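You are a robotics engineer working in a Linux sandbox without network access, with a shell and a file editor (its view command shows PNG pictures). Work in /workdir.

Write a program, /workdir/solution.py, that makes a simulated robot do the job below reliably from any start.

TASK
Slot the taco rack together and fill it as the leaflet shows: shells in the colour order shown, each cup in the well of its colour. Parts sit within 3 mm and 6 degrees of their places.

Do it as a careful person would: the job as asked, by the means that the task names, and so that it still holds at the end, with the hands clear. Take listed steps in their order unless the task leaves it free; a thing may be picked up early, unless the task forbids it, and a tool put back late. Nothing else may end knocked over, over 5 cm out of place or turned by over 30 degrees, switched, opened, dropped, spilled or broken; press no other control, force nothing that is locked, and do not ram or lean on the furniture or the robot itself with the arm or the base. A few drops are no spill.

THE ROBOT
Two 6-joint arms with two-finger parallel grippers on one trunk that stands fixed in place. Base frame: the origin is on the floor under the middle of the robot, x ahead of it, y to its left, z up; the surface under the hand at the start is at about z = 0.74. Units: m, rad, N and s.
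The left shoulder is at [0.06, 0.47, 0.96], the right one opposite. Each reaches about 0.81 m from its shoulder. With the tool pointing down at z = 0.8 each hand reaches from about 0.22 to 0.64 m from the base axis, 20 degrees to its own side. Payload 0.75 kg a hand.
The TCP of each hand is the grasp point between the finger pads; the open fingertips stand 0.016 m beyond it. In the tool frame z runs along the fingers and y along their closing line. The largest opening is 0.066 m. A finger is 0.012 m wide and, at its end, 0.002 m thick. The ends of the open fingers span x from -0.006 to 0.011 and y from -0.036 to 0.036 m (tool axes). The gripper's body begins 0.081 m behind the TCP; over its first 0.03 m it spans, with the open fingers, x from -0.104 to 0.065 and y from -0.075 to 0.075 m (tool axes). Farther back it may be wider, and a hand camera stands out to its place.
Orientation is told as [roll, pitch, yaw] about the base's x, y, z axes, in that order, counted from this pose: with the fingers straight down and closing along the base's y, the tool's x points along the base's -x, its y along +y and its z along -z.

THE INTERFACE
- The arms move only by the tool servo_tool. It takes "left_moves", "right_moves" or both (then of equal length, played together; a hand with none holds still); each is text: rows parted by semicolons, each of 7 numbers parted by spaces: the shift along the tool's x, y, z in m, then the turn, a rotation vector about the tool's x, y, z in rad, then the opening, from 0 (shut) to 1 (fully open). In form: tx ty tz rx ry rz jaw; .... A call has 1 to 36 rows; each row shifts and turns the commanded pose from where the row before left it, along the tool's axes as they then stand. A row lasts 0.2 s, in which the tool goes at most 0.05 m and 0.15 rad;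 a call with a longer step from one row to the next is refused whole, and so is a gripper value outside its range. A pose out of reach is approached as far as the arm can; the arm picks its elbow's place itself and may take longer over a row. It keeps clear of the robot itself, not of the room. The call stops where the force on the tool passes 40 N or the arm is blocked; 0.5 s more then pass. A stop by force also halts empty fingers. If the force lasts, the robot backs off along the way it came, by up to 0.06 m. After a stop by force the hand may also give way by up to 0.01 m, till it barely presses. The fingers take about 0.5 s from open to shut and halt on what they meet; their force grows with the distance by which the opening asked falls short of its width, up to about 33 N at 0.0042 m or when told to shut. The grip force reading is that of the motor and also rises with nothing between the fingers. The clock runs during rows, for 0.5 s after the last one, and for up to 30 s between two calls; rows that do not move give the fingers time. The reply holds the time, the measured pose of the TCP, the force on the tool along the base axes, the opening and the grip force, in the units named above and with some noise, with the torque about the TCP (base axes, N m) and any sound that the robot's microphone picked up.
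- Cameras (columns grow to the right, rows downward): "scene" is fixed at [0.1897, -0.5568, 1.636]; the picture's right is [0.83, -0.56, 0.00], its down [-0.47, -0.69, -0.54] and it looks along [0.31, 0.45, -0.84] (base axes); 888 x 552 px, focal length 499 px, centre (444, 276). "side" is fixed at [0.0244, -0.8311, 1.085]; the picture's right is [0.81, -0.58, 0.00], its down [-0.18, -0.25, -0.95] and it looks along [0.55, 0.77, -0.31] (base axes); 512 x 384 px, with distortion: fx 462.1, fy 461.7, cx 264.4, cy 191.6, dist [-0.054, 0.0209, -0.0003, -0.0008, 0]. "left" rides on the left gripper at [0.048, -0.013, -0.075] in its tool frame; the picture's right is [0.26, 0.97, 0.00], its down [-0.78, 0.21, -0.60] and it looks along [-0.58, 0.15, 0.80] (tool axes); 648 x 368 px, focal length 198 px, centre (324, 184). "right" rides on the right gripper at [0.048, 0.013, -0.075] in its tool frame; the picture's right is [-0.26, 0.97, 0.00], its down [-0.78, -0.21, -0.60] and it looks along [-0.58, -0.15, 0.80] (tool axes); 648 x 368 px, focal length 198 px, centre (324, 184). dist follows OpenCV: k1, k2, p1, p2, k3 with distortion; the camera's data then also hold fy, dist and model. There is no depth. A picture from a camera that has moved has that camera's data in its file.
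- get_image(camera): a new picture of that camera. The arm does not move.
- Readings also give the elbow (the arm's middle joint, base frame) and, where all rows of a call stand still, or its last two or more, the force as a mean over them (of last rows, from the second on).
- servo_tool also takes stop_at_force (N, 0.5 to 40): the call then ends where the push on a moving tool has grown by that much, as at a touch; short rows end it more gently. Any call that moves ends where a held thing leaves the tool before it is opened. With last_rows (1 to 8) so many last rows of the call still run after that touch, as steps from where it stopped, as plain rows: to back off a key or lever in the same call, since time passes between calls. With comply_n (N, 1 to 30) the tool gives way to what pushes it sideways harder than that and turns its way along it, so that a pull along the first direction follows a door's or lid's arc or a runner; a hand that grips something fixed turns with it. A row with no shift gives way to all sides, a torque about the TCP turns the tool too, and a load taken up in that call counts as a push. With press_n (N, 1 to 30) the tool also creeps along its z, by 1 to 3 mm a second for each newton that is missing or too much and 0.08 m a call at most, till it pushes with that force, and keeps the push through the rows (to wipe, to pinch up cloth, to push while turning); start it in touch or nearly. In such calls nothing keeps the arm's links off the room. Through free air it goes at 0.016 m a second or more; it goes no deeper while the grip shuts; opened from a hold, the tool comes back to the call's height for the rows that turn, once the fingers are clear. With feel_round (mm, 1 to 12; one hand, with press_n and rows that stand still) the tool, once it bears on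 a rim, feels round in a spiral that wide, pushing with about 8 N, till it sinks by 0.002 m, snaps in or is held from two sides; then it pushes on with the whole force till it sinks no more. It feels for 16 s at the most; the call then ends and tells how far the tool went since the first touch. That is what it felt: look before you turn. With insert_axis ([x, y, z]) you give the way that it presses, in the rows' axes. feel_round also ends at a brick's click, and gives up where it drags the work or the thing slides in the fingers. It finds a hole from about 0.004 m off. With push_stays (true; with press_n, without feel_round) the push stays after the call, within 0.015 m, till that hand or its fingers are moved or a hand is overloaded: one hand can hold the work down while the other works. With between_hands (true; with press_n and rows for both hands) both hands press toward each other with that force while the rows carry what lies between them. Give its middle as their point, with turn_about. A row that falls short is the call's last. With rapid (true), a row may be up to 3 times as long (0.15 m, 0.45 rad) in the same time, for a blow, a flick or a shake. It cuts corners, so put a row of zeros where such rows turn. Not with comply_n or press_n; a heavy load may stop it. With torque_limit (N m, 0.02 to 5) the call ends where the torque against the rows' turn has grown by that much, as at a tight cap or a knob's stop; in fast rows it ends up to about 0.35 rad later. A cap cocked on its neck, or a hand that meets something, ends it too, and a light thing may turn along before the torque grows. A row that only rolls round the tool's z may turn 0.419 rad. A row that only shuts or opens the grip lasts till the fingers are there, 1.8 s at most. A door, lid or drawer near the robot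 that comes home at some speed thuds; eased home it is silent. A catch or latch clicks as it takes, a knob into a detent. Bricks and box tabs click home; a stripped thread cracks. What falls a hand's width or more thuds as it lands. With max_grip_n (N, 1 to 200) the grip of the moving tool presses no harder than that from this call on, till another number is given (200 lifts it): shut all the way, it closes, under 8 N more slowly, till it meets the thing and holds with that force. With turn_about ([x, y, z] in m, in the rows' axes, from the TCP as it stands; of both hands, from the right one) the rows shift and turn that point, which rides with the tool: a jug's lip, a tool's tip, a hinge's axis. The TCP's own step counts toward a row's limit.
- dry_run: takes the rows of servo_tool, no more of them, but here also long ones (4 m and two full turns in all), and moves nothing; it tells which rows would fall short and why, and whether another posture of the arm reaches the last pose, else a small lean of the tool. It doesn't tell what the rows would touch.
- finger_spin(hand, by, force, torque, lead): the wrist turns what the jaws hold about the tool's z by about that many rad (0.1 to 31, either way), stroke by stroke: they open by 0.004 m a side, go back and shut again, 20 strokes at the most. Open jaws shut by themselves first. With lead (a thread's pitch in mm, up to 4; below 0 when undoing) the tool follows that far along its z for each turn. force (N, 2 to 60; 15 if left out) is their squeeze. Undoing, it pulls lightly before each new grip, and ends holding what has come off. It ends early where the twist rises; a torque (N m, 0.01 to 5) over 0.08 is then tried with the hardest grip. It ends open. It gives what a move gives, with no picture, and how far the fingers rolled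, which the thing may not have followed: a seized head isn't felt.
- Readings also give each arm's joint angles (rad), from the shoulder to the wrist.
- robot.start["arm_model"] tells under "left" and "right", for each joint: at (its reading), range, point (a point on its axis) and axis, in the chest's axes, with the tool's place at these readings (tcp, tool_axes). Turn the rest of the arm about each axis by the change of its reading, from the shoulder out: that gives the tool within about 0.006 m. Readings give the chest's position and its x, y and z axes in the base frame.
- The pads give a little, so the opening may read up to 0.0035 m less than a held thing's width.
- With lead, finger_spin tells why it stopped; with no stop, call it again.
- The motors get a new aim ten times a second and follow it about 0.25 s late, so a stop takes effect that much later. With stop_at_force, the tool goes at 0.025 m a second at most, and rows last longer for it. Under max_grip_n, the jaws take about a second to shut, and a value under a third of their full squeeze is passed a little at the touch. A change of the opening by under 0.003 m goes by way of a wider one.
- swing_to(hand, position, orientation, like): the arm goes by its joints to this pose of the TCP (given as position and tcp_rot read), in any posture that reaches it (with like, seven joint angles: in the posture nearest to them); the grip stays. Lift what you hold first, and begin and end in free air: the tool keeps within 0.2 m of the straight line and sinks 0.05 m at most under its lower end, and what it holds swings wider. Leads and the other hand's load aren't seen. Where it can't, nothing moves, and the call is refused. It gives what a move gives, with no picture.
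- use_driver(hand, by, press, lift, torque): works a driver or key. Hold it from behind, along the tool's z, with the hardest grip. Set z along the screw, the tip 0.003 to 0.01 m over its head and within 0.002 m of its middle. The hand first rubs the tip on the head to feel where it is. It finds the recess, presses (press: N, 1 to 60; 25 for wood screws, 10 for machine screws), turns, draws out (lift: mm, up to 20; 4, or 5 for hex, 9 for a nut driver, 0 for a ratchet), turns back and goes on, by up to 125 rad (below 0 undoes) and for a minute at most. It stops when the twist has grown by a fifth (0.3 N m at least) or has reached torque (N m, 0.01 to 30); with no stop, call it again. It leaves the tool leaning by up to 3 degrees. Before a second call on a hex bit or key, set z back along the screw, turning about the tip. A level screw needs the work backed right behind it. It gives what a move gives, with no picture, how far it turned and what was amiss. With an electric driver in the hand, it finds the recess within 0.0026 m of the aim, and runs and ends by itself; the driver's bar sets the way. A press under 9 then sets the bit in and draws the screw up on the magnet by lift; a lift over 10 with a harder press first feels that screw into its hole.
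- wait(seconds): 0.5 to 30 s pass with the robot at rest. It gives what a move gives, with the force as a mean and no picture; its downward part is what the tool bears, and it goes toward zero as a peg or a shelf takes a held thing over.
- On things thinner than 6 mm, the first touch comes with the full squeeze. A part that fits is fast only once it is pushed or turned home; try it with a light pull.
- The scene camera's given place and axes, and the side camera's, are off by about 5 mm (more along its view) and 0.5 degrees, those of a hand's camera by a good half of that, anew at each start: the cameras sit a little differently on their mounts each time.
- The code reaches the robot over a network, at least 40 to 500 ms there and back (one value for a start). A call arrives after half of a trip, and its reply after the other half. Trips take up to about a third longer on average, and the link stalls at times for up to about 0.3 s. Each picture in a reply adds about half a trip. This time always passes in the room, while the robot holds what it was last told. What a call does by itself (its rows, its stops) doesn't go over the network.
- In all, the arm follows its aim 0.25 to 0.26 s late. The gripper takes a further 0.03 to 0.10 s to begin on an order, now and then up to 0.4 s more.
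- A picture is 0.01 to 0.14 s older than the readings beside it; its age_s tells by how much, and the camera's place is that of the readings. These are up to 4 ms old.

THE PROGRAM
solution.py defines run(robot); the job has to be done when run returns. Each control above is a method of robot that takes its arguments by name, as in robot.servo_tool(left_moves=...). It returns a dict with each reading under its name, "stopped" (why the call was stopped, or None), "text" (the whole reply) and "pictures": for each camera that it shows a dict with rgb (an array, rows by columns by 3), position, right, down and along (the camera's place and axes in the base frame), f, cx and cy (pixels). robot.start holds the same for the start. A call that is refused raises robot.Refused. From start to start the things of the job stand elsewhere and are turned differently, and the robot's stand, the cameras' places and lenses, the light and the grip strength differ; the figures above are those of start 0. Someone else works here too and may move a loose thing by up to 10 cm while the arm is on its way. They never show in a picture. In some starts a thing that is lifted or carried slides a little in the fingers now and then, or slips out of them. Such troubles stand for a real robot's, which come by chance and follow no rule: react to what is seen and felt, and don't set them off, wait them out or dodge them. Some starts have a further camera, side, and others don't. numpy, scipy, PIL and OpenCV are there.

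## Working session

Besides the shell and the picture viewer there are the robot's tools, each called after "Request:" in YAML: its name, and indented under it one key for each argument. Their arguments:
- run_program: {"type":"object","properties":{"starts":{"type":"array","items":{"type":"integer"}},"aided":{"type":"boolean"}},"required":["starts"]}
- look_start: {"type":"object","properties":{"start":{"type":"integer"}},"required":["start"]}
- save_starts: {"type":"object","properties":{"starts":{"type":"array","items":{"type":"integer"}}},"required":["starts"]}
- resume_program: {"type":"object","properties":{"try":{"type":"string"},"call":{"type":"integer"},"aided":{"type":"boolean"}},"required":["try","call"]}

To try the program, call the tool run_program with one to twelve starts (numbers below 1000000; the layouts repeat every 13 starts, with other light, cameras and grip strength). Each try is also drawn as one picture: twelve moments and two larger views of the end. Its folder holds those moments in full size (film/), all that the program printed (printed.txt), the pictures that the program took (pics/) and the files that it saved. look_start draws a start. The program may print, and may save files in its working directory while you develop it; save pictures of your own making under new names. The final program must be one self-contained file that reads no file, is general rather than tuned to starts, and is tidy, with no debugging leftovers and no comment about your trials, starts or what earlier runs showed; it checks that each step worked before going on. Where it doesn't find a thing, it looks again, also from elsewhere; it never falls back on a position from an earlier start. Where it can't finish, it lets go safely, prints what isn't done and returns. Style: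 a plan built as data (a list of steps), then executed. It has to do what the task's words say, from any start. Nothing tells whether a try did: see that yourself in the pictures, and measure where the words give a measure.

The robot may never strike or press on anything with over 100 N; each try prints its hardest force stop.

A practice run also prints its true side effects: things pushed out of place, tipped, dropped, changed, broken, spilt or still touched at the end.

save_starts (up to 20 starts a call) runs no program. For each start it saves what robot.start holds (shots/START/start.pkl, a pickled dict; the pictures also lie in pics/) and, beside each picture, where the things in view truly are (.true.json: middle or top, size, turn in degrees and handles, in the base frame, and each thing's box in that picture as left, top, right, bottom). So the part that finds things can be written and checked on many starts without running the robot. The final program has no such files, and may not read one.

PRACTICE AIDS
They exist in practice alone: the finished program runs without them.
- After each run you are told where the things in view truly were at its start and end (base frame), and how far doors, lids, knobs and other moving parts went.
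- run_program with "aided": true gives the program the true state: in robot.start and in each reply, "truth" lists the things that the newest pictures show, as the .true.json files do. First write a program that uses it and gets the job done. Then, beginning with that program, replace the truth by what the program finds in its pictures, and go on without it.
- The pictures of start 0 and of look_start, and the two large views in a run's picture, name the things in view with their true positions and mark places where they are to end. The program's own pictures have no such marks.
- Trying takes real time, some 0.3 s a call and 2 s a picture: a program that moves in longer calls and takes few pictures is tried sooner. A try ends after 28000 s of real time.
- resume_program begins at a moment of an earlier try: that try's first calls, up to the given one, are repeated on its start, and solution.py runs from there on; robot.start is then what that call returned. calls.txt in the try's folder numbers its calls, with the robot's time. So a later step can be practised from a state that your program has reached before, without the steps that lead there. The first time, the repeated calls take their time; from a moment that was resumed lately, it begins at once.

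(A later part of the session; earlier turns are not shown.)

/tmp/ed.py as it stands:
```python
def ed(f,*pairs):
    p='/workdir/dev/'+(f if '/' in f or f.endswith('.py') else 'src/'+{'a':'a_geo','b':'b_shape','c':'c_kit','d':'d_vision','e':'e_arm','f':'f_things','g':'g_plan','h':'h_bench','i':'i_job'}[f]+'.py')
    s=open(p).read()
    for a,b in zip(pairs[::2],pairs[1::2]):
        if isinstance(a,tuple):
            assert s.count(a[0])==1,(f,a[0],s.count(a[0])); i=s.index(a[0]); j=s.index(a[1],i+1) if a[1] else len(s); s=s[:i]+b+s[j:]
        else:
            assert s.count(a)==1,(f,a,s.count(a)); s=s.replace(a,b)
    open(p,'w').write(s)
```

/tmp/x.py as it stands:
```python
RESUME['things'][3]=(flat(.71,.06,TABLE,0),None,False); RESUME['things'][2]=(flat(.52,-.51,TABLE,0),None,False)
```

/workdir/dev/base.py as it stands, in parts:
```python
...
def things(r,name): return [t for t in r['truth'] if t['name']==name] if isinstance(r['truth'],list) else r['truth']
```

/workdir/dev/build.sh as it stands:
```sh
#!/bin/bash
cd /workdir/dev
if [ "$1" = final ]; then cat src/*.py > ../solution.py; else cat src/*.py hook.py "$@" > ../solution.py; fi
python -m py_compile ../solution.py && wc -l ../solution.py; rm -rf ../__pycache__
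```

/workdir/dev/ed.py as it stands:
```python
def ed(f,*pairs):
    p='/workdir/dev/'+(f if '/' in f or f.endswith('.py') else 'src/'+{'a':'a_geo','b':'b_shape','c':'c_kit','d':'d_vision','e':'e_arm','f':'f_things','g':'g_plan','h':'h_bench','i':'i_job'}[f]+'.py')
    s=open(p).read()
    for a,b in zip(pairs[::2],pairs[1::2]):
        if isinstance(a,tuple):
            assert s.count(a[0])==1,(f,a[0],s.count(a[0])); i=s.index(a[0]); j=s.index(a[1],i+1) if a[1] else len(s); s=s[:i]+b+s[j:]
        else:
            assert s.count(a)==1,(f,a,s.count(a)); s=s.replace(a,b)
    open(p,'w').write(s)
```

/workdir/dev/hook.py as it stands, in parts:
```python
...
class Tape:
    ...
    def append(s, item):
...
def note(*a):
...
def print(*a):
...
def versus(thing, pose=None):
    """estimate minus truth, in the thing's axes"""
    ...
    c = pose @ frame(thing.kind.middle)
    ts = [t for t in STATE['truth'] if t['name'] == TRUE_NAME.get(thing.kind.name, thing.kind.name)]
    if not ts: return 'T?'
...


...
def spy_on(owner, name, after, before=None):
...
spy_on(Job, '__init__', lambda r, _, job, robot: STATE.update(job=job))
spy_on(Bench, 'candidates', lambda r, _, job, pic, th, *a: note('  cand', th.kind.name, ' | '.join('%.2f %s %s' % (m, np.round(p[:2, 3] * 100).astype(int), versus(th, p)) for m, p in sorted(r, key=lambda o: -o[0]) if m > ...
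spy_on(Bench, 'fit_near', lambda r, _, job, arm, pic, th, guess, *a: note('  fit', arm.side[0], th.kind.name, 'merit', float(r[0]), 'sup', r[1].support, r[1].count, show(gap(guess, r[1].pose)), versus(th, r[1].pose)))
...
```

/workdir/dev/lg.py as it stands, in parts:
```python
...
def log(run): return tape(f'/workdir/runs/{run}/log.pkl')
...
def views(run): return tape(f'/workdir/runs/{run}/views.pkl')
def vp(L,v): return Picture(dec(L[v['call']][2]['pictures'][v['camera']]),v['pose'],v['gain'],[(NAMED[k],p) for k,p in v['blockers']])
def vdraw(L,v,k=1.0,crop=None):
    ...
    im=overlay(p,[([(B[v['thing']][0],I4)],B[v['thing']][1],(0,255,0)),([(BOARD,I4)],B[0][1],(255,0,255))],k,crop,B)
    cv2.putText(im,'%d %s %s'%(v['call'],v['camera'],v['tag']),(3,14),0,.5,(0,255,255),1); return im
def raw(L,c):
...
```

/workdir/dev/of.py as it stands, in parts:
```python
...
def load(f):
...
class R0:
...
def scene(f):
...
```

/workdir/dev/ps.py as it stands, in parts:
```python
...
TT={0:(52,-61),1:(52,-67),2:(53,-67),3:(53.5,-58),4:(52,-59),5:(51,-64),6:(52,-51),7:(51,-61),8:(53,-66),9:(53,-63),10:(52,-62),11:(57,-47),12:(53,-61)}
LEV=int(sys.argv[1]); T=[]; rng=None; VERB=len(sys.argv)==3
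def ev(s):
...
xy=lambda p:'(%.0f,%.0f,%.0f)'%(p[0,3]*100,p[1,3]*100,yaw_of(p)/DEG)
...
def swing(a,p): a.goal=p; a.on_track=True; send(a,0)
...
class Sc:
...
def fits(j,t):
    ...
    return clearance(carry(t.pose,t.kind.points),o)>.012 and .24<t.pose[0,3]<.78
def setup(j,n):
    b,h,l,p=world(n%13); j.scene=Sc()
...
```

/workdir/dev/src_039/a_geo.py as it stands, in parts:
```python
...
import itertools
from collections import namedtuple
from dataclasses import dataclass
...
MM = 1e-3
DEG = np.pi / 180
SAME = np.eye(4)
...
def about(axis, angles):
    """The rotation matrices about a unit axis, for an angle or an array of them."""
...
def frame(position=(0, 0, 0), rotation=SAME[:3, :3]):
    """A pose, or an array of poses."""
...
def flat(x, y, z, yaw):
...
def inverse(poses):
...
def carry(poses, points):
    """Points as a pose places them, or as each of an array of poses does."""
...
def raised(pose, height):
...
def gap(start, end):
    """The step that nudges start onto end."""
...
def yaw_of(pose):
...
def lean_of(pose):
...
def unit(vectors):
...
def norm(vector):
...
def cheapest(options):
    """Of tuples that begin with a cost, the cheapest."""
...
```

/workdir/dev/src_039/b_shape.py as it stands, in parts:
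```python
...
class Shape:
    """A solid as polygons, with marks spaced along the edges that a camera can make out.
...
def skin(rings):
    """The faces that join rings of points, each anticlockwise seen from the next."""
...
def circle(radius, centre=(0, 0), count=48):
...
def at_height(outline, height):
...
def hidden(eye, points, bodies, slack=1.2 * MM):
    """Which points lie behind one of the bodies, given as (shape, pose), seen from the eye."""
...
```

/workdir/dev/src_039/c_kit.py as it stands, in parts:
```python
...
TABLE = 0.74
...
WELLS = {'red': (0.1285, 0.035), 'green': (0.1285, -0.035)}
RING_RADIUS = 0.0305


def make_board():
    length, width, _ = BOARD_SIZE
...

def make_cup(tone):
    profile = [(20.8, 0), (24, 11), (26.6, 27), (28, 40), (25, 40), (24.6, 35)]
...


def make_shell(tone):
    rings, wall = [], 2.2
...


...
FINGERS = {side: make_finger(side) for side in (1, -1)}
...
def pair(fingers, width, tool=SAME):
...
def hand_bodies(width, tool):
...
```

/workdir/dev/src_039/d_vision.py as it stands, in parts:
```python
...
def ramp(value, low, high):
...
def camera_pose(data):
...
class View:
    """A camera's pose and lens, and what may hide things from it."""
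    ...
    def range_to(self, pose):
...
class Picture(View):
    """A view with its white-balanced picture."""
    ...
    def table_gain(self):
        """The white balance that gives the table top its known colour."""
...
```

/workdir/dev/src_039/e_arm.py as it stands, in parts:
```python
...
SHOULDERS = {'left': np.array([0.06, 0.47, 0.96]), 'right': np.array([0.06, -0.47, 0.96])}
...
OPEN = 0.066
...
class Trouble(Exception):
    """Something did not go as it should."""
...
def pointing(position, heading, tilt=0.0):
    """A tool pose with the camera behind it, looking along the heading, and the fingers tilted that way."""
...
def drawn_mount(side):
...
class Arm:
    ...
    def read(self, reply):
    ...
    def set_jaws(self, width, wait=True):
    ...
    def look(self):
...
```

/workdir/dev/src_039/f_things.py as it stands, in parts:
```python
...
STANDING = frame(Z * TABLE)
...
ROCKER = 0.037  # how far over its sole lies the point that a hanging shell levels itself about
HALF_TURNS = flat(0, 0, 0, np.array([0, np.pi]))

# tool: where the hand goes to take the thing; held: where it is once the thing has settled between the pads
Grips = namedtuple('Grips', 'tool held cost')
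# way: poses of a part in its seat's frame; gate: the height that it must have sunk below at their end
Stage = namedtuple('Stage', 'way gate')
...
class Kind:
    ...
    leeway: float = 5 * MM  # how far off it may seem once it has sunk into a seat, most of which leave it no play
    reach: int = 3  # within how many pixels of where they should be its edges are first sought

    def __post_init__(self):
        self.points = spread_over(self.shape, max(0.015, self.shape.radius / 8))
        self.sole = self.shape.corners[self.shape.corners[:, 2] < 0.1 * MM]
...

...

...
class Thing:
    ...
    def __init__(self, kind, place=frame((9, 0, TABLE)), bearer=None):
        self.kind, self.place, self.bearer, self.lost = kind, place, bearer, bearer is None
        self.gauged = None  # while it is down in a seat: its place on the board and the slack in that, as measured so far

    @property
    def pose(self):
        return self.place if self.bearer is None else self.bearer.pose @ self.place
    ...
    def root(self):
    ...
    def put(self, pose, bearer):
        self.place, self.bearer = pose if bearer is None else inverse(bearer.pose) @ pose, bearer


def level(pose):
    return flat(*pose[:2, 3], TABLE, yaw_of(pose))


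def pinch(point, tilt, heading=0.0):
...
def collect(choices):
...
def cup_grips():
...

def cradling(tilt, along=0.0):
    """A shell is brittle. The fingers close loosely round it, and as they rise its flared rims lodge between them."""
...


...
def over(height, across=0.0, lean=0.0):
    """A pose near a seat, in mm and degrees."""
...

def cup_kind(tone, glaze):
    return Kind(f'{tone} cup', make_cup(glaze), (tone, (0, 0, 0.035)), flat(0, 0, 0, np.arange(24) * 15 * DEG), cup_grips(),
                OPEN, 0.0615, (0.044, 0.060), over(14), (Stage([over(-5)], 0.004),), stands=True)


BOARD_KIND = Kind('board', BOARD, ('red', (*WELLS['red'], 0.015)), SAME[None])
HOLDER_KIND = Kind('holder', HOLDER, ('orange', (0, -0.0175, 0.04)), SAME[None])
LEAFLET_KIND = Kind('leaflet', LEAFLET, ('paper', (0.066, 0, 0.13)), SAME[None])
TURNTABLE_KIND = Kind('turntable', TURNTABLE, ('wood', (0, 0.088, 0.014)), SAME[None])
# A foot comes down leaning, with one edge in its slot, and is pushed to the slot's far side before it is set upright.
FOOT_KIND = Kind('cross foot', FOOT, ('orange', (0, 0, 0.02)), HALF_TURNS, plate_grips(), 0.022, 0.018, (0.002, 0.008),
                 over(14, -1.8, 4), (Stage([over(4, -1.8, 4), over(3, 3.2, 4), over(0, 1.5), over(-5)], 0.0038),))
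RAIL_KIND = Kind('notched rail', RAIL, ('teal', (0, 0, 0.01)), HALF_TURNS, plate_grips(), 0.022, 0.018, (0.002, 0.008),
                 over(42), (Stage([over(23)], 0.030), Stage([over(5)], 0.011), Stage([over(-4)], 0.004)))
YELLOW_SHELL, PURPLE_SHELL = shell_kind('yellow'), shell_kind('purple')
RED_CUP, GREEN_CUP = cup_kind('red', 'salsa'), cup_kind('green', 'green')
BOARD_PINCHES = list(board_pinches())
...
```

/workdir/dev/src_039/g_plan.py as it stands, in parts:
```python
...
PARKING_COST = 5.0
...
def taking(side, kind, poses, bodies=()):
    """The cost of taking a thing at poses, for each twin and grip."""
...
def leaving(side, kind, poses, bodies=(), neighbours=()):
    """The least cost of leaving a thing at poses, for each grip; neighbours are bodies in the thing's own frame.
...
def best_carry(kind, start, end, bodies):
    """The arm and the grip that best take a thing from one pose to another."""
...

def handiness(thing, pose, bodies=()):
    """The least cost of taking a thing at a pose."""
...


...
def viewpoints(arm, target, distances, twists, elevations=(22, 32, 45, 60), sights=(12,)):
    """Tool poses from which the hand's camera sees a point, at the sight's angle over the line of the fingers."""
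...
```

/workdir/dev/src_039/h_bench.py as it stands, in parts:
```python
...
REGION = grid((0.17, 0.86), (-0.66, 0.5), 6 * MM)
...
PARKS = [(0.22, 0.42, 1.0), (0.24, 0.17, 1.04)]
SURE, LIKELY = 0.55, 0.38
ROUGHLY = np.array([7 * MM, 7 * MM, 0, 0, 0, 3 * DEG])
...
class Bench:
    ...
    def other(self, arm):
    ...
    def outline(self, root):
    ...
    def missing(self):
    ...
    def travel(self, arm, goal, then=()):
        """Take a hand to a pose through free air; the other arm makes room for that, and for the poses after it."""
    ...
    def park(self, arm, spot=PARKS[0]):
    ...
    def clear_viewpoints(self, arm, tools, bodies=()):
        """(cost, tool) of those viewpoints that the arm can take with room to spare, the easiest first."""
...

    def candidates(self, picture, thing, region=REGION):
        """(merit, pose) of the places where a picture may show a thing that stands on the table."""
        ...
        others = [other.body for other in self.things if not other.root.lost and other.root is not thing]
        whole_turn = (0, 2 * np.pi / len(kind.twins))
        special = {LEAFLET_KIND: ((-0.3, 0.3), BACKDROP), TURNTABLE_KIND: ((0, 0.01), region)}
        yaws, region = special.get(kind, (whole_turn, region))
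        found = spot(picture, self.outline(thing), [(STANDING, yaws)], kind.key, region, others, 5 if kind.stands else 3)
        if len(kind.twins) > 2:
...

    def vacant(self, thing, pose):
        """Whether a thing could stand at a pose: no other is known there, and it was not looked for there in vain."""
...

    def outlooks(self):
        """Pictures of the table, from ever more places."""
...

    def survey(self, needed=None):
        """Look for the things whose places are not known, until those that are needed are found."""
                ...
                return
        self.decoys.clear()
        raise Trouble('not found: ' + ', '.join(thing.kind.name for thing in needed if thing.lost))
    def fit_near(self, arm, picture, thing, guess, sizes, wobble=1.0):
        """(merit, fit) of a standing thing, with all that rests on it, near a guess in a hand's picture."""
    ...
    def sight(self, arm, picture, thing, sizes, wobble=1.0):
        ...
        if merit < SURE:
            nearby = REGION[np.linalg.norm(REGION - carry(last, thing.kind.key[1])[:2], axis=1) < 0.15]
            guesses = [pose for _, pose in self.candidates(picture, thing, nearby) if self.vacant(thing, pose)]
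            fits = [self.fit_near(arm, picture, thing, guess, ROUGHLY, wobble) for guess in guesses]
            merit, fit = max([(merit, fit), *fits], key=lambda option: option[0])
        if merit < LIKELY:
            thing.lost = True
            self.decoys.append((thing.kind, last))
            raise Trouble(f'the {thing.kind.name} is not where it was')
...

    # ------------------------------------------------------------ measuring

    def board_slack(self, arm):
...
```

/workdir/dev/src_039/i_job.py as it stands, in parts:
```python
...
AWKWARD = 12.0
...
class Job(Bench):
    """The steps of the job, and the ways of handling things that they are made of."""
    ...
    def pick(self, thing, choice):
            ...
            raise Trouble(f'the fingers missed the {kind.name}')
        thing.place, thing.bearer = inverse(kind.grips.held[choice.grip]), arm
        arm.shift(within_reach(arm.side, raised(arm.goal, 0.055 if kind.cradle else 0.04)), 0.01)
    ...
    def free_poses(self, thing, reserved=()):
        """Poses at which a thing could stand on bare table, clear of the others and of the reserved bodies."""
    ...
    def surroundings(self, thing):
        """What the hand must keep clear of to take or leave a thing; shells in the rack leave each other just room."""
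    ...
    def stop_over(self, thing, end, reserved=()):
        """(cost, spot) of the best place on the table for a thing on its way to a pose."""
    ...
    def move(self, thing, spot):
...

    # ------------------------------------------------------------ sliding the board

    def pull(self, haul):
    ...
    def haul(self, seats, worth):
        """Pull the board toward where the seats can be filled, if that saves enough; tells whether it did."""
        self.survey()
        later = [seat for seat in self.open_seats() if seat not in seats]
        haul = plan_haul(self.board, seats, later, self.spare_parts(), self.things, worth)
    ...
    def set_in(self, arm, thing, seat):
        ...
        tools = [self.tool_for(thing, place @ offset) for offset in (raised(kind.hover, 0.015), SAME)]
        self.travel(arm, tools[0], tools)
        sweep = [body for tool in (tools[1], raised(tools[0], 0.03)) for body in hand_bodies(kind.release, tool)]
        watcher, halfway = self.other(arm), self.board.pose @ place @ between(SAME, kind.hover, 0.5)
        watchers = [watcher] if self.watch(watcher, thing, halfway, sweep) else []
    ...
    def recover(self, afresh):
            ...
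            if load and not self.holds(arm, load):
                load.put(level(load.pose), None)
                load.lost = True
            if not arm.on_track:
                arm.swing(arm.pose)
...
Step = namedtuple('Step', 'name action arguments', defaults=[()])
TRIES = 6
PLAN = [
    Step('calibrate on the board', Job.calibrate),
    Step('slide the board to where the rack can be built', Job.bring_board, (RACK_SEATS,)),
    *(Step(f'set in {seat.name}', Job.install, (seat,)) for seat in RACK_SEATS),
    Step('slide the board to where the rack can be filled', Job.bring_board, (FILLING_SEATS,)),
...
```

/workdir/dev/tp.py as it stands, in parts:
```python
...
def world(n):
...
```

```bash
cd /workdir/dev; export OMP_NUM_THREADS=1 OPENBLAS_NUM_THREADS=1; cat > e3.py <<'E'
from ed import ed
ed('c',('def make_cup(tone):','def make_shell'),'''def cup_resting(lean):
    """The pose of a cup that leans toward x by an angle, with its middle over the origin and its lowest point at z = 0."""
    pose = frame(rotation=about(Y, lean)) @ frame(Z * -0.02)
    return raised(pose, -carry(pose, CUP_RINGS.reshape(-1, 3))[:, 2].min())


def make_cup(tone, lean):
    return Shape(skin([carry(cup_resting(lean), ring) for ring in CUP_RINGS]), tone)


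''',
"RING_RADIUS = 0.0305\n","""RING_RADIUS = 0.0305
CUP_RINGS = np.array([at_height(circle(radius * MM, count=36), z * MM)
                      for radius, z in ((20.8, 0), (24, 11), (26.6, 27), (28, 40), (25, 40), (24.6, 35))])
""")
ed('f',"HALF_TURNS = flat(0, 0, 0, np.array([0, np.pi]))\n","""HALF_TURNS = flat(0, 0, 0, np.array([0, np.pi]))
ALL_ROUND = flat(0, 0, 0, np.arange(24) * 15 * DEG)
RIGHTING = 70 * DEG  # how far a fallen cup is turned at a time, from where it rolls on to its next posture
""",
"""should be its edges are first sought
""","""should be its edges are first sought
    righted: np.ndarray = None  # if it has fallen over: where it is when turned toward upright, in its own frame
    postures: tuple = ()  # the kinds for the ways in which it may land and still be set upright again
""",
"""as measured so far
""","""as measured so far
        self.berth = place, bearer  # where it was last taken from, or is being set in
        self.upset = False  # whether it may have fallen over
""",
"""inverse(bearer.pose) @ pose, bearer

""","""inverse(bearer.pose) @ pose, bearer

    def lose(self):
        self.put(level(self.pose), None)
        self.lost, self.upset = True, bool(self.kind.postures)

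""",
"def cradling(tilt","""def fallen_cup_grips(point):
    tilts = (-30, -24, 0, 20, 40, 46)
    return collect((pointing(point, heading, tilt * DEG),) * 2 + (0,) for heading in (0, np.pi) for tilt in tilts)


def cradling(tilt""",
('def cup_kind(tone, glaze):',"BOARD_KIND ="),'''def cup_kind(tone, glaze):
    """The kind of an upright cup, with those for when it lies on its side and on its rim."""
    grasp = dict(jaws=OPEN, release=0.0615, widths=(0.044, 0.060), stands=True)
    postures = [Kind(f'{tone} cup', make_cup(glaze, 0), (tone, (0, 0, 0.035)), ALL_ROUND, cup_grips(),
                     hover=over(14), stages=(Stage([over(-5)], 0.004),), **grasp)]
    for word, lean, twins, held_at in (('toppled', 81 * DEG, SAME[None], 0.028), ('upturned', np.pi, ALL_ROUND, 0.017)):
        rest = cup_resting(lean)
        postures.append(Kind(f'{word} {tone} cup', make_cup(glaze, lean), (glaze, (0, 0, 0.03)), twins,
                             fallen_cup_grips(carry(rest, Z * held_at)),
                             righted=cup_resting(lean - RIGHTING) @ inverse(rest), **grasp))
    for kind in postures:
        kind.postures = tuple(postures)
    return postures[0]


''')
ed('g',"def handiness(",'''def best_end(kind, start, ends, bodies):
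    """Of several poses, the one that a thing is best taken to, even if it can't be taken there straight from its start."""
    costs = [np.minimum(taking(side, kind, start, bodies).min(0), 30) + leaving(side, kind, ends, bodies) for side in SHOULDERS]
    return ends[np.min(costs, axis=(0, 2)).argmin()]


def handiness(''')
ed('h',('    def candidates(self','        whole_turn'),'''    def candidates(self, picture, thing, kind, region=REGION):
        """(merit, pose) of the places where a picture may show a thing that rests on the table as that kind."""
        parts = [(kind.shape, SAME), *self.outline(thing)[1:]]
        others = [other.body for other in self.things if not other.root.lost and other.root is not thing]
''',
"spot(picture, self.outline(thing), [(STANDING","spot(picture, parts, [(STANDING",
"    def vacant(self",'''    def finds_near(self, picture, thing, kind):
        """(merit, pose) of the free places round a thing's last one where a picture may show it as that kind."""
        nearby = REGION[np.linalg.norm(REGION - carry(thing.pose, kind.key[1])[:2], axis=1) < 0.15]
        return [(merit, pose) for merit, pose in self.candidates(picture, thing, kind, nearby) if self.vacant(thing, pose)]

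    def vacant(self''',
('    def survey(self','        self.decoys.clear()'),'''    def allot(self, sought, finds, least):
        """Give the sought things their places, the best seen first, so that a look-alike can't keep a true one out.

        sought holds each one's former place. Returns the merit of each that got a place.
        """
        merits = {}
        for thing, place in sought.items():
            thing.place, thing.lost = place, True
        for merit, pose, kind in sorted(finds, key=lambda find: -find[0]):
            thing = next((thing for thing in sought if thing.lost and thing.kind is kind), None)
            if thing and merit > (LIKELY if thing in self.bystanders else least) and self.vacant(thing, pose):
                thing.place, thing.lost, merits[thing] = pose, False, merit
        return merits

    def survey(self, needed=None):
        """Look for the things whose places are not known, until those that are needed are found."""
        needed, sought = needed or self.missing(), {thing: thing.place for thing in self.things if thing.lost}
        if not any(thing.lost for thing in needed):
            return
        finds, merits = [], {}
        for count, picture in enumerate(self.outlooks()):
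            for kind in dict.fromkeys(thing.kind for thing in sought):
                for thing in [thing for thing in sought if thing.kind is kind and merits.get(thing, 0) < SURE][:1]:
                    finds += [(merit, pose, kind) for posture in (kind.postures if thing.upset else [kind])
                              for merit, pose in self.candidates(picture, thing, posture)]
                merits = self.allot(sought, finds, SURE if count < len(PARKS) else LIKELY)
            if not any(thing.lost for thing in needed):
                return
''',
("            nearby = REGION[np.linalg.norm(REGION - carry(last","            merit, fit = max("),
'''            fits = [self.fit_near(arm, picture, thing, guess, ROUGHLY, wobble)
                    for _, guess in self.finds_near(picture, thing, thing.kind)]
''',
"""            thing.lost = True
            self.decoys.append""","""            thing.lose()
            self.decoys.append""",
"    # ------------------------------------------------------------ measuring\n",'''    def examine(self, thing):
        """Look from close by and from two sides at a thing that may have fallen over, and tell how it lies."""
        merits, best, taken = dict.fromkeys(thing.kind.postures, 0), {}, []
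        for _ in range(2):
            middle = carry(thing.pose, thing.kind.middle)
            sides = lambda arm, tool: [unit((view @ arm.mount)[:3, 3] - middle) for view in (tool,)][0]
            options = [(cost + 8 * sum(np.maximum(sides(arm, tool) @ way, 0) ** 4 for way in taken), arm, tool)
                       for arm in self.arms.values()
                       for cost, tool in self.clear_viewpoints(arm, viewpoints(arm, middle, (0.17, 0.22), (-30, 0, 30), (32, 45)))
                       if not hidden((tool @ arm.mount)[:3, 3], middle[None], self.bodies(thing)).any()]
            if not options:
                raise Trouble(f'no camera can be brought to the {thing.kind.name}')
            _, arm, tool = cheapest(options)
            arm.set_jaws(OPEN, wait=False)
            self.travel(arm, tool)
            taken.append(sides(arm, tool))
            picture = arm.look()
            for kind in merits:
                merit, pose = max(self.finds_near(picture, thing, kind), key=lambda find: find[0], default=(0, None))
                merits[kind] += merit / 2
                if merit > best.get(kind, (LIKELY,))[0]:
                    best[kind] = merit, pose
        if not best:
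            self.decoys.append((thing.kind, thing.pose))
            thing.lose()
            raise Trouble(f'the {thing.kind.name} is not where it was')
        thing.kind = max(best, key=merits.get)
        thing.place = best[thing.kind][1]

    # ------------------------------------------------------------ measuring
''')
ed('i',"""        thing.place, thing.bearer = inverse(kind.grips.held""","""        thing.berth = thing.place, thing.bearer
        thing.place, thing.bearer = inverse(kind.grips.held""",
"    # ------------------------------------------------------------ sliding the board\n",'''    # ------------------------------------------------------------ what has fallen

    def turn_over(self, thing):
        """Take a fallen cup with the fingers tilted one way and leave it with them tilted the other way.

        Where the arms can't do that, it is first laid down at a handier place.
        """
        kind, bodies = thing.kind, self.surroundings(thing)
        spots = np.unique(self.free_poses(thing)[:, :3, 3], axis=0)
        if not len(spots):
            raise Trouble(f'there is no room to turn the {kind.name}')
        spots = spots[np.argsort(np.linalg.norm(spots - thing.pose[:3, 3], axis=1))[:80:4]]
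        end = best_end(kind, thing.pose, (frame(spots)[:, None] @ ALL_ROUND[::2] @ kind.righted).reshape(-1, 4, 4), bodies)
        direct = best_carry(kind, thing.pose, end, bodies).cost
        cost, spot = self.stop_over(thing, end) if direct > AWKWARD else (np.inf, None)
        if np.isinf(min(direct, cost)):
            raise Trouble(f'no arm can turn the {kind.name}')
        self.move(thing, spot if cost + PARKING_COST < direct else end)

    def stand_up(self, thing):
        for _ in range(6):
            self.examine(thing)
            thing.upset = thing.kind.righted is not None
            if not thing.upset:
                return
            self.turn_over(thing)
        raise Trouble(f'the {thing.kind.name} would not stand up')

    def take_stock(self):
        """Find what is lost, and stand up what has fallen over."""
        self.survey()
        for thing in self.parts:
            if thing.upset and thing.bearer is None:
                self.stand_up(thing)

    def write_off(self, thing):
        """Reckon with a thing that has left the fingers: right over its berth it has dropped back in, else it is lost."""
        place, bearer = thing.berth
        if bearer and norm(gap(thing.pose, bearer.pose @ place)[:2]) < 0.015:
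            thing.place, thing.bearer = thing.berth
        else:
            thing.lose()

    # ------------------------------------------------------------ sliding the board
''',
"""        self.survey()
        later =""","""        self.take_stock()
        later =""",
"""        self.survey()
        for thing in self.left_in""","""        self.take_stock()
        for thing in self.left_in""",
"""        self.travel(arm, tools[0], tools)
""","""        self.travel(arm, tools[0], tools)
        thing.berth = place, self.board
""",
"""                load.put(level(load.pose), None)
                load.lost = True
""","""                self.write_off(load)
""",
"TRIES = 6","TRIES = 8")
ed('hook.py',"lambda r, _, job, pic, th, *a: note('  cand', th.kind.name,","lambda r, _, job, pic, th, kind, *a: note('  cand', kind.name,")
E
python e3.py; cat > t.py <<'E'
exec(open('of.py').read())
from mont import mont
job=Job(R0)
def outl():
    for k,n in enumerate(('003','007')):
        p=scene(f'../runs/040_start238/pics/{n}_scene.png')
        p.blockers=[b for s in SHOULDERS for b in hand_bodies(OPEN,pointing(np.multiply(PARKS[k],(1,job.arms[s].sign,1)),0))]
        yield p
job.outlooks=outl
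job.survey([job.board]); print([(t.kind.name,(t.pose[:2,3]*100).round().tolist()) for t in job.things if not t.root.lost])
# postures
ims=[]
for f in '097_left 099_left 116_scene 118_right 120_right'.split():
    d=load(f'../runs/040_start235/pics/{f}.png'); p=camera_pose(d); side=f.split('_')[1]
    bl=[] if side=='scene' else pair(FINGERS,OPEN,p@inverse(drawn_mount(side)))
    pic=Picture(d,p,Picture(d,p,blockers=bl).table_gain(),bl); job=Job(R0); th=job.parts[8]; th.place=flat(.44,.06,TABLE,0)
    r=[max(job.finds_near(pic,th,k),key=lambda f:f[0],default=(0,STANDING)) for k in th.kind.postures]
    print(f,[(round(float(m),2),(q[:2,3]*100).round(1).tolist()) for m,q in r])
E
python t.py
```

```text
[('board', [59.0, -3.0]), ('holder', [46.0, 28.0]), ('leaflet', [72.0, -2.0]), ('cross foot', [44.0, 23.0]), ('cross foot', [45.0, 27.0]), ('notched rail', [46.0, 30.0]), ('notched rail', [48.0, 33.0]), ('yellow shell', [40.0, -26.0]), ('yellow shell', [33.0, -4.0]), ('purple shell', [60.0, -27.0]), ('purple shell', [65.0, -36.0]), ('red cup', [44.0, -8.0]), ('green cup', [44.0, 13.0])]
097_left [(0.77, [46.4, 3.1]), (0.62, [46.4, 3.1]), (0.65, [46.8, 2.3])]
099_left [(0.72, [46.4, 3.0]), (0.55, [46.7, 2.9]), (0.54, [46.8, 2.0])]
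116_scene [(0.67, [36.1, -1.6]), (0.71, [36.2, -2.3]), (0.87, [35.6, -0.8])]
118_right [(0.44, [35.5, 0.0]), (0.49, [36.0, -0.1]), (0.78, [36.2, 0.2])]
120_right [(0.31, [35.3, -0.4]), (0.43, [35.8, -0.0]), (0.74, [36.0, 0.2])]
```

```bash
cd /workdir/dev; export OMP_NUM_THREADS=1 OPENBLAS_NUM_THREADS=1; cat > e3.py <<'E'
from ed import ed
ed('h',("    def examine(self","            picture = arm.look()\n            for kind in merits"),'''    def approach(self, thing, eyes):
        """Bring a hand's camera near a thing on the table, away from the eyes that have looked already; returns the arm."""
        middle, options = carry(thing.pose, thing.kind.middle), []
        for arm in self.arms.values():
            for cost, tool in self.clear_viewpoints(arm, viewpoints(arm, middle, (0.17, 0.22), (-30, 0, 30), (32, 45))):
                eye = (tool @ arm.mount)[:3, 3]
                if not hidden(eye, middle[None], self.bodies(thing)).any():
                    options.append((cost + sum(8 * ramp(norm(eye - other), 0.2, 0) for other in eyes), arm, tool))
        if not options:
            raise Trouble(f'no camera can be brought to the {thing.kind.name}')
        _, arm, tool = cheapest(options)
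        self.park(self.other(arm))
        arm.set_jaws(OPEN, wait=False)
        self.travel(arm, tool)
        return arm

    def examine(self, thing):
        """Look from close by and from two sides at a thing that may have fallen over, and tell how it lies."""
        merits, best, eyes = dict.fromkeys(thing.kind.postures, 0), {}, []
        for _ in range(2):
''',
"""            picture = arm.look()
            for kind in merits:""","""            picture = self.approach(thing, eyes).look()
            eyes.append(picture.pose[:3, 3])
            for kind in merits:""",
"merits[kind] += merit / 2","merits[kind] += merit")
E
python e3.py; head -20 sc.py; head -12 lg.py; head -30 tp.py; ls ../runs/037_start20*/views.pkl ../runs/038*/views.pkl ../runs/034*/views.pkl
```

```text
"""seated-shell measurement cases"""
exec(open('/workdir/dev/lg.py').read())
import re,os
BAD={'025_start131','025_start133','025_start136','025_start138','032_start144','032_start146','032_start151'}
def tp_(t): return flat(*t['centre'][:2],t['foot_top_z'][0],t['yaw']*DEG)
def scases():
    p='/workdir/dev/scases.pkl'; C=pickle.load(open(p,'rb')) if os.path.exists(p) else {}; n0=len(C)
    for f in sorted(glob.glob('/workdir/runs/*/notes.txt')):
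        run=f.split('/')[-2]
        if run in C or int(run[:3])<25 or 25<int(run[:3])<31 or run in BAD: continue
        lines=open(f).read().split('\n'); L=log(run); V=views(run); out=[]; step=''
        for i,l in enumerate(lines):
            if ' STEP ' in l: step=l
            m=re.match(r'\[(\d+) \d+s\] SITS (a \w+ shell in bay \d) (\w+)',l)
            if not m: continue
            c=int(m[1]); seat=next(s for s in SEATS if s.name==m[2])
            vs=[v for v in V if c-1<=v['call']<=c and v['tag']=='measure' and v['things'][v['thing']][0]==seat.kind.name and norm((v['things'][0][1]@seat.place)[:2,3]-v['things'][v['thing']][1][:2,3])<.02]
            if not vs: continue
            vs=list({v['call']:v for v in vs}.values()); T=[t for v in vs for t in L[v['call']][2].get('truth') or []]
            B=vs[-1]['things'][0][1]; S=vs[-1]['things'][vs[-1]['thing']][1]
exec(open('/workdir/dev/lib.py').read())
def tape(path):
    f,out=open(path,'rb'),[]
    while f.peek(1): out.append(pickle.load(f))
    return out[0] if len(out)==1 and isinstance(out[0],list) else out
def log(run): return tape(f'/workdir/runs/{run}/log.pkl')
def dec(d): return {**d,'rgb':cv2.imdecode(d['rgb'],1)} if np.ndim(d['rgb'])<3 else d
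NAMED = {'f1': FINGERS[1], 'f-1': FINGERS[-1], 'palm': PALM, 'wrist': WRIST, 'link': LINK, 'trunk': TRUNK[0]}
KINDS={k.name:k for k in globals().copy().values() if isinstance(k,Kind)}
def views(run): return tape(f'/workdir/runs/{run}/views.pkl')
def vp(L,v): return Picture(dec(L[v['call']][2]['pictures'][v['camera']]),v['pose'],v['gain'],[(NAMED[k],p) for k,p in v['blockers']])
def vdraw(L,v,k=1.0,crop=None):
exec(open('/workdir/dev/lib.py').read())
Ls=pickle.load(open('/workdir/dev/layouts.pkl','rb'))
def world(n):
    T=[]
    for t in Ls[n]:
        if not any(t['name']==u['name'] and norm(np.subtract(t['centre'],u['centre']))<.012 for u in T): T.append(t)
    g=lambda name:[level(tpose(t)) for t in T if t['name']==name]
    board=Thing(BOARD_KIND,g('taco board')[0]); H=g('slotted holder')[0]
    if carry(inverse(H),g('cross foot')[0][:3,3])[1]>0: H=H@HALF_TURNS[1]
    holder=Thing(HOLDER_KIND,H)
    parts=[Thing(k,frame((0,y,.006)),holder) for k,y in HOLDER_STOCK]
    sh=g('taco shell')
    parts+=[Thing(k,p) for k,p in zip([YELLOW_SHELL,PURPLE_SHELL]*2,sh)]+[Thing(RED_CUP,g('salsa cup')[0]),Thing(GREEN_CUP,g('guacamole cup')[0])]
    c=carry(board.pose,BOARD.corners); lf=Thing(LEAFLET_KIND,flat(c[:,0].max()+.02,board.pose[1,3],TABLE,0))
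    return board,holder,lf,parts
def draw(things,ways=(),k=420):
    im=np.full((int(.75*k),int(1.15*k),3),255,np.uint8)
    P=lambda p:np.int32(np.c_[(.52-p[:,1])*k,(.87-p[:,0])*k])
    cv2.line(im,*map(tuple,P(np.array([[.17,.5],[.17,-.6]]))),(0,0,0))
    for w,c in ways: cv2.polylines(im,[P(carry(w,at_height(oblong(.34,.146),0)))],True,c,1); cv2.circle(im,tuple(P(carry(w,[[.1285,0,0]]))[0]),3,c,-1)
    for t,c in things: cv2.polylines(im,[cv2.convexHull(P(carry(t.pose,t.kind.shape.corners)))],True,c,1)
    return im
if __name__=='__main__':
    ims=[]
    for n in map(int,sys.argv[1:]):
        board,holder,lf,parts=world(n); t0=time.time()
        h=plan_haul(board,SEATS,parts,[holder,lf],0)
        if h is None: print(n,'stay',building_effort(board.pose[None],SEATS,parts)); ims.append(draw([(t,(0,0,0)) for t in parts+[board,holder,lf]])); continue
        e=h.way[-1]
        print(n,'cost %.1f effort %.1f'%(h.cost,building_effort(e[None],SEATS,parts)[0]),e[:2,3],round(yaw_of(e)/DEG),h.side,h.pinch[1],h.steps,[t.kind.name for t in h.in_the_way],'%.1fs'%(time.time()-t0))
../runs/034_start157/views.pkl
../runs/034_start158/views.pkl
../runs/034_start160/views.pkl
../runs/034_start161/views.pkl
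../runs/034_start162/views.pkl
../runs/034_start164/views.pkl
../runs/034_start167/views.pkl
../runs/034_start168/views.pkl
../runs/037_start207/views.pklls: cannot access '../runs/038*/views.pkl': No such file or directory
```

```bash
cd /workdir/dev; export OMP_NUM_THREADS=1 OPENBLAS_NUM_THREADS=1; head -8 lib.py; cat > up.py <<'E'
exec(open('/workdir/dev/ck.py').read()); exec(open('/workdir/dev/lg.py').read().split('\n',1)[1])
t0=time.time(); D=[]
for f in sorted(glob.glob('/workdir/runs/03[2-7]*/views.pkl'))[::-1]:
    if time.time()-t0>75: break
    run=f.split('/')[-2]
    try: V=views(run); L=log(run)
    except Exception as e: continue
    last=-9
    for v in V:
        n,p=v['things'][v['thing']]
        if v['tag']!='sight' or 'cup' not in n or v['call']-last<6: continue
        last=v['call']; job=Job(R0)
        for t,(_,q) in zip(job.things,v['things']): t.place,t.bearer,t.lost=q,None,False
        th=job.things[v['thing']]; pic=vp(L,v)
        r=[max([m for m,_ in job.finds_near(pic,th,k)],default=0) for k in th.kind.postures]
        D.append(r); print(run[-3:],n[0],'%.2f'%pic.range_to(p),np.round(r,2),'!'*int(r[0]<max(r[1:])+.04),end=' | ',flush=True)
D=np.array(D); print('\n',len(D),np.percentile(D[:,0]-D[:,1:].max(1),[0,10,50]))
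E
cat > tv.py <<'E'
exec(open('/workdir/dev/ps.py').read().split('def setup')[0].replace('LEV=int(sys.argv[1])','LEV=0').replace('VERB=len(sys.argv)==3','VERB=False'))
rng=np.random.default_rng(int(sys.argv[1])); N=__import__('collections').defaultdict(float); t00=time.time()
def examine(j,t):
    eyes=[]
    for _ in range(2): a=j.approach(t,eyes); eyes.append((a.pose@a.mount)[:3,3])
Job.examine=examine
pd=Job.put_down
def put_down(j,a,t,p):
    pd(j,a,t,p)
    if lean_of(p)>.5: t.kind=t.kind.postures[t.kind.postures.index(t.kind)-1]; ev('TURN')
Job.put_down=put_down
while time.time()-t00<70:
    n=rng.integers(13); j=Job(R0); b,h,l,p=world(n); j.scene=Sc()
    for t,s in zip([j.board,j.holder,j.bystanders[1],*j.parts[4:]],(b,h,l,*p[4:])): t.place,t.lost=s.place,False
    j.bystanders[0].place,j.bystanders[0].lost=flat(*np.array(TT[n])/100,TABLE,0),False
    for a in j.arms.values(): a.lens=View(SAME,198,np.array([324,184]),np.array([648,368])); a.swing(pointing(np.multiply(PARKS[0],(1,a.sign,1)),0))
    t=j.parts[rng.integers(8,10)]; t.kind=t.kind.postures[rng.integers(1,3)]; p0=t.pose
    while True:
        t.place=flat(*(p0[:2,3]+rng.normal(0,.06,2)),TABLE,rng.uniform(0,6.28))
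        if fits(j,t): break
    T.clear(); t0=time.time(); s='%d %s %s'%(n,t.kind.name,xy(t.pose))
    try: j.stand_up(t)
    except Trouble as e: ev('!!'+str(e))
    builtins.print(s,' '.join(T),'%.0fs'%(time.time()-t0),flush=True)
E
python up.py > /tmp/up.txt 2>&1 & timeout 150 python tv.py 0; wait; cat /tmp/up.txt
```

```text
import glob,pickle,sys,time,json
sys.path.insert(0,'/workdir/dev')
for _f in sorted(glob.glob('/workdir/dev/src/*.py')): exec(compile(open(_f).read(),_f,'exec'))
from mont import mont
np.set_printoptions(linewidth=220,suppress=True,precision=2)
from scipy.spatial.transform import Rotation as Rot
def rpy(a): return Rot.from_euler('xyz',a).as_matrix()@np.diag([-1.,1,-1])
def overlay(pic,groups,k=2,crop=None,others=()):
11 upturned green cup (40,11,-67) ug:L6/0 put(43,6,90) TURN tg:L10/0 put(42,4,-121) TURN 2s
3 upturned green cup (42,-12,-1) ug:R6/0 put(30,-0,-59) TURN tg:R0/0 put(25,10,120) TURN 2s
4 toppled green cup (46,3,-45) tg:L3/0 put(45,10,-137) tg:L0/0 put(48,10,0) TURN 1s
2 upturned green cup (52,2,180) ug:L10/0 put(45,3,-1) TURN tg:L6/0 put(40,8,-135) tg:L0/0 put(45,5,-2) TURN 3s
11 toppled green cup (36,4,159) tg:L10/0 put(34,1,-120) TURN 1s
12 upturned green cup (36,-7,24) ug:L10/0 put(30,-4,-122) TURN tg:R8/0 put(31,-2,-73) tg:R0/0 put(35,3,0) TURN 3s
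10 upturned red cup (39,-6,28) ur:R7/0 put(30,7,-62) TURN tr:R0/0 put(29,5,118) TURN 3s
10 upturned green cup (50,-28,-43) ug:R6/0 put(24,2,-60) TURN tg:R10/1 put(27,3,119) TURN 3s
3 upturned red cup (48,0,-82) ur:L4/0 put(42,3,-179) TURN tr:L0/0 put(45,3,-1) TURN 2s
12 upturned green cup (39,-12,46) ug:R0/0 put(38,0,2) TURN tg:R3/0 put(36,1,73) tg:L0/0 put(27,-9,-121) TURN 3s
7 toppled green cup (42,-19,-44) tg:R8/0 put(48,-12,164) tg:R0/0 put(48,-10,89) TURN 1s
4 upturned red cup (47,-13,-84) ur:R1/0 put(46,2,88) TURN tr:L0/0 put(40,-7,-88) TURN 3s
10 toppled green cup (44,-38,46) tg:R0/0 put(29,-0,120) TURN 1s
10 toppled red cup (44,1,131) tr:L9/0 put(41,0,-180) tr:L0/0 put(43,1,-3) TURN 1s
1 upturned green cup (66,-32,55) ug:R6/0 put(50,-10,179) TURN tg:R10/0 put(48,-7,91) TURN 2s
5 toppled red cup (37,-9,15) tr:R1/4 put(27,7,118) TURN 1s
7 upturned green cup (45,-23,-64) ug:R0/0 put(50,-15,-30) TURN tg:R2/0 put(48,-14,133) tg:R0/0 put(50,-16,-34) TURN 3s
9 upturned red cup (45,10,-167) ur:L7/0 put(43,-6,88) TURN tr:L10/1 put(39,3,-118) TURN 3s
11 upturned red cup (51,-18,-104) ur:R6/0 put(48,-10,-90) TURN tr:R10/0 put(48,-7,90) TURN 2s
6 upturned red cup (32,16,-162) ur:L6/0 put(50,23,-151) TURN tr:L10/0 put(49,24,31) TURN 2s
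12 upturned green cup (41,-20,-5) ug:R0/0 put(35,-2,2) TURN tg:R2/0 put(36,-2,164) tg:L10/0 put(38,-2,-1) TURN 3s
7 upturned red cup (36,-27,156) ur:R6/1 put(43,-17,-141) TURN tr:R8/0 put(45,-12,180) tr:R0/0 put(48,-12,0) TURN 3s
12 upturned red cup (47,1,-70) ur:L10/0 put(45,3,2) TURN tr:L3/0 put(43,8,-133) tr:L1/0 put(45,1,-2) TURN 3s
0 upturned red cup (38,-18,-101) ur:R6/0 put(45,-5,-179) TURN tr:R0/0 put(45,-5,3) TURN 2s
3 upturned green cup (38,-7,-90) ug:R0/0 put(35,-2,-1) TURN tg:L3/0 put(33,-4,-46) tg:R0/0 put(35,3,1) TURN 3s
5 upturned green cup (41,-16,105) ug:R6/0 put(35,5,-178) TURN tg:L10/0 put(38,5,-1) TURN 3s
10 toppled red cup (44,14,88) tr:L1/7 put(40,1,0) TURN 1s
7 toppled green cup (43,-12,-126) tg:R8/0 put(43,-12,-76) tg:R10/0 put(45,-13,-28) TURN 1s
10 toppled green cup (51,-35,-21) tg:R2/0 put(48,-32,135) tg:R1/1 put(24,13,121) TURN 1s
12 toppled green cup (46,-13,98) tg:R2/0 put(46,-12,-60) tg:R0/0 put(38,0,-2) TURN 1s
2 upturned green cup (42,1,32) ug:L10/0 put(45,1,1) TURN tg:L4/0 put(40,8,30) tg:L1/0 put(45,1,-1) TURN 3s
4 upturned green cup (48,14,158) ug:L0/0 put(47,10,-1) TURN tg:L3/0 put(46,10,-136) tg:L0/0 put(48,10,-1) TURN 4s
7 toppled red cup (30,-20,-65) tr:R0/1 put(40,-14,0) TURN 1s
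207 r 0.20 [0.86 0.56 0.62]  | 207 g 0.21 [0.68 0.53 0.43]  | 207 g 0.21 [0.68 0.57 0.42]  | 207 g 0.21 [0.69 0.59 0.39]  | 207 g 0.21 [0.69 0.49 0.51]  | 168 r 0.21 [0.76 0.64 0.59]  | 168 r 0.21 [0.78 0.65 0.55]  | 168 g 0.21 [0.77 0.57 0.5 ]  | 168 r 0.21 [0.69 0.59 0.57]  | 168 g 0.22 [0.71 0.54 0.51]  | 167 r 0.22 [0.84 0.61 0.61]  | 167 g 0.21 [0.64 0.53 0.43]  | 167 r 0.22 [0.74 0.67 0.58]  | 164 r 0.21 [0.8  0.66 0.6 ]  | 164 r 0.22 [0.78 0.66 0.55]  | 164 g 0.22 [0.75 0.55 0.42]  | 162 g 0.21 [0.67 0.5  0.39]  | 162 r 0.22 [0.62 0.65 0.58] ! | 162 g 0.22 [0.61 0.54 0.36]  | 162 g 0.15 [0.65 0.49 0.48]  | 161 r 0.22 [0.72 0.59 0.56]  | 161 r 0.22 [0.69 0.57 0.54]  | 161 g 0.22 [0.74 0.57 0.46]  | 160 r 0.19 [0.69 0.65 0.63]  | 160 g 0.22 [0.68 0.55 0.52]  | 160 g 0.15 [0.65 0.54 0.45]  | 160 r 0.22 [0.78 0.58 0.74]  | 160 g 0.21 [0.64 0.54 0.45]  | 158 r 0.21 [0.81 0.68 0.63]  | 158 g 0.21 [0.66 0.51 0.45]  | 158 r 0.21 [0.71 0.64 0.54]  | 158 g 0.22 [0.7  0.56 0.51]  | 157 r 0.19 [0.76 0.61 0.6 ]  | 149 r 0.22 [0.69 0.59 0.58]  | 149 g 0.22 [0.72 0.49 0.53]  | 156 r 0.20 [0.76 0.54 0.59]  | 156 r 0.21 [0.7  0.65 0.6 ]  | 156 r 0.21 [0.83 0.6  0.52]  | 156 g 0.21 [0.74 0.42 0.44]  | 155 r 0.21 [0.73 0.7  0.62] ! | 155 g 0.22 [0.74 0.54 0.4 ]  | 155 g 0.15 [0.73 0.49 0.48]  | 153 r 0.21 [0.81 0.66 0.58]  | 153 r 0.21 [0.76 0.59 0.55]  | 153 g 0.20 [0.67 0.55 0.42]  | 152 r 0.21 [0.81 0.66 0.53]  | 152 r 0.22 [0.72 0.56 0.53]  | 152 g 0.21 [0.72 0.52 0.39]  | 152 g 0.22 [0.8  0.53 0.61]  | 152 g 0.21 [0.72 0.54 0.45]  | 152 g 0.21 [0.73 0.51 0.37]  | 151 r 0.20 [0.77 0.57 0.69]  | 151 r 0.19 [0.66 0.5  0.5 ]  | 151 r 0.19 [0.63 0.46 0.55]  | 151 g 0.21 [0.68 0.48 0.48]  | 150 r 0.21 [0.74 0.63 0.55]  | 150 r 0.21 [0.74 0.52 0.53]  | 150 g 0.21 [0.73 0.53 0.48]  | 149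 g 0.22 [0.69 0.48 0.44]  | 149 g 0.22 [0.76 0.53 0.54]  | 148 r 0.21 [0.76 0.63 0.59]  | 148 r 0.22 [0.7  0.57 0.55]  | 148 g 0.22 [0.7  0.51 0.44]  | 147 r 0.19 [0.76 0.61 0.56]  | 147 g 0.21 [0.71 0.55 0.39]  | 147 g 0.21 [0.72 0.51 0.4 ]  | 147 r 0.21 [0.78 0.61 0.68]  | 147 g 0.21 [0.65 0.54 0.46]  | 146 r 0.21 [0.84 0.58 0.56]  | 146 g 0.21 [0.76 0.54 0.44]  | 144 r 0.21 [0.8  0.54 0.63]  | 143 r 0.21 [0.78 0.65 0.61]  | 143 r 0.22 [0.7  0.64 0.55]  | 143 g 0.21 [0.72 0.49 0.47]  | 
 74 [-0.03  0.07  0.15]
```

```bash
cd /workdir/dev; cat >> hook.py <<'E'


spy_on(Job, 'examine', lambda r, _, job, th: note('EXAMINED', th.kind.name, th.pose[:2, 3] * 100, yaw_of(th.pose) / DEG, versus(th)))
E
sed -i "s/TRUE_NAME.get(thing.kind.name, thing.kind.name)/TRUE_NAME.get(thing.kind.name.replace('toppled ', '').replace('upturned ', ''), thing.kind.name)/" hook.py
echo "STOP_AFTER = 'can be built'" > /tmp/x.py; ./build.sh /tmp/x.py
```

```text
2590 ../solution.py
```

Request:
run_program:
  starts: [235,238]
  aided: true

```text
start 235: the program ran to its end; ended at 304 s after 113 calls; force stops 0; side effects: none; picture: runs/041_start235/film.png
truly, at the start (base frame, m): taco board middle [0.622, -0.109, 0.749], turned -90.0 degrees; cross foot middle [0.571, 0.163, 0.767], turned -95.0 degrees; notched rail middle [0.577, 0.233, 0.768], turned -5.0 degrees; cross foot middle [0.568, 0.128, 0.767], turned -95.0 degrees; notched rail middle [0.574, 0.198, 0.768], turned -5.0 degrees; taco shell middle [0.678, -0.427, 0.771], turned 87.0 degrees; taco shell middle [0.433, -0.491, 0.771], turned -112.0 degrees; taco shell middle [0.292, -0.117, 0.771], turned -160.0 degrees; taco shell middle [0.41, -0.331, 0.771], turned -169.0 degrees; guacamole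 cup middle [0.572, -0.34, 0.76], turned -62.0 degrees; salsa cup middle [0.467, 0.027, 0.76], turned -112.0 degrees; slotted holder middle [0.572, 0.181, 0.751], turned -95.0 degrees
truly, at the end (base frame, m): taco board middle [0.335, 0.02, 0.749], turned -90.0 degrees; cross foot middle [0.571, 0.163, 0.767], turned -95.0 degrees; notched rail middle [0.577, 0.233, 0.768], turned -5.0 degrees; cross foot middle [0.568, 0.128, 0.767], turned -95.0 degrees; notched rail middle [0.574, 0.198, 0.768], turned -5.0 degrees; taco shell middle [0.678, -0.427, 0.771], turned 87.0 degrees; taco shell middle [0.433, -0.491, 0.771], turned -112.0 degrees; taco shell middle [0.329, 0.257, 0.771], turned -74.0 degrees; taco shell middle [0.478, -0.394, 0.771], turned 30.0 degrees; guacamole cup middle [0.572, -0.34, 0.76], turned -62.0 degrees; salsa cup middle [0.481, 0.356, 0.76], turned 10.0 degrees; slotted holder middle [0.572, 0.181, 0.751], turned -95.0 degrees; crank middle [0.38, 0.718, 0.795], turned -90.0 degrees; crank holder middle [0.36, 0.745, 0.786], turned -90.0 degrees
wall 340 cpu 68 MB 364

start 238: the program ran to its end; ended at 315 s after 115 calls; force stops 0; side effects: none; picture: runs/041_start238/film.png
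truly, at the start (base frame, m): taco board middle [0.594, -0.055, 0.749], turned 85.0 degrees; cross foot middle [0.457, 0.241, 0.767], turned -110.0 degrees; notched rail middle [0.481, 0.307, 0.768], turned -20.0 degrees; cross foot middle [0.446, 0.208, 0.767], turned -110.0 degrees; notched rail middle [0.469, 0.274, 0.768], turned -20.0 degrees; taco shell middle [0.401, -0.274, 0.771], turned -179.0 degrees; taco shell middle [0.645, -0.378, 0.771], turned -108.0 degrees; taco shell middle [0.328, -0.058, 0.771], turned -169.0 degrees; taco shell middle [0.599, -0.285, 0.771], turned -86.0 degrees; guacamole cup middle [0.442, 0.106, 0.76], turned 164.0 degrees; salsa cup middle [0.439, -0.103, 0.76], turned -33.0 degrees; slotted holder middle [0.463, 0.258, 0.751], turned -110.0 degrees
truly, at the end (base frame, m): taco board middle [0.387, 0.051, 0.749], turned 16.0 degrees; cross foot middle [0.457, 0.241, 0.767], turned -110.0 degrees; notched rail middle [0.481, 0.307, 0.768], turned -20.0 degrees; cross foot middle [0.446, 0.208, 0.767], turned -110.0 degrees; notched rail middle [0.469, 0.274, 0.768], turned -20.0 degrees; taco shell middle [0.401, -0.274, 0.771], turned -179.0 degrees; taco shell middle [0.645, -0.378, 0.771], turned -108.0 degrees; taco shell middle [0.281, -0.166, 0.771], turned 76.0 degrees; taco shell middle [0.599, -0.285, 0.771], turned -86.0 degrees; guacamole cup middle [0.325, 0.231, 0.76], turned 180.0 degrees; salsa cup middle [0.252, 0.161, 0.76], turned -17.0 degrees; slotted holder middle [0.463, 0.258, 0.751], turned -110.0 degrees; taco rack leaflet middle [0.818, -0.043, 0.873], turned -90.0 degrees; turntable middle [0.525, -0.615, 0.759], turned -90.0 degrees
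wall 373 cpu 98 MB 357
```

```bash
cd /workdir/dev; cat > tiptest.py <<'E'

def tip_once(job, thing):
    kind = thing.kind; lean = (0, 81 * DEG)[kind.postures.index(kind)]
    old = kind.righted; kind.righted = cup_resting(lean + RIGHTING) @ inverse(cup_resting(lean))
    try: job.turn_over(thing)
    finally: kind.righted = old
def tip_test(job):
    job.survey()
    k = int(abs(job.robot.start['left_position'][1]) * 1e4)
    thing = job.parts[8 + k % 2]
    for _ in range(4):
        if thing.kind is thing.kind.postures[2]: break
        tip_once(job, thing); job.examine(thing)
    thing.kind = thing.kind.postures[0]; thing.lose(); note('TIPPED')
PLAN[1:] = [Step('tip', tip_test), Step('stock', Job.take_stock), Step('away', Job.withdraw)]
E
./build.sh tiptest.py
```

```text
2604 ../solution.py
```

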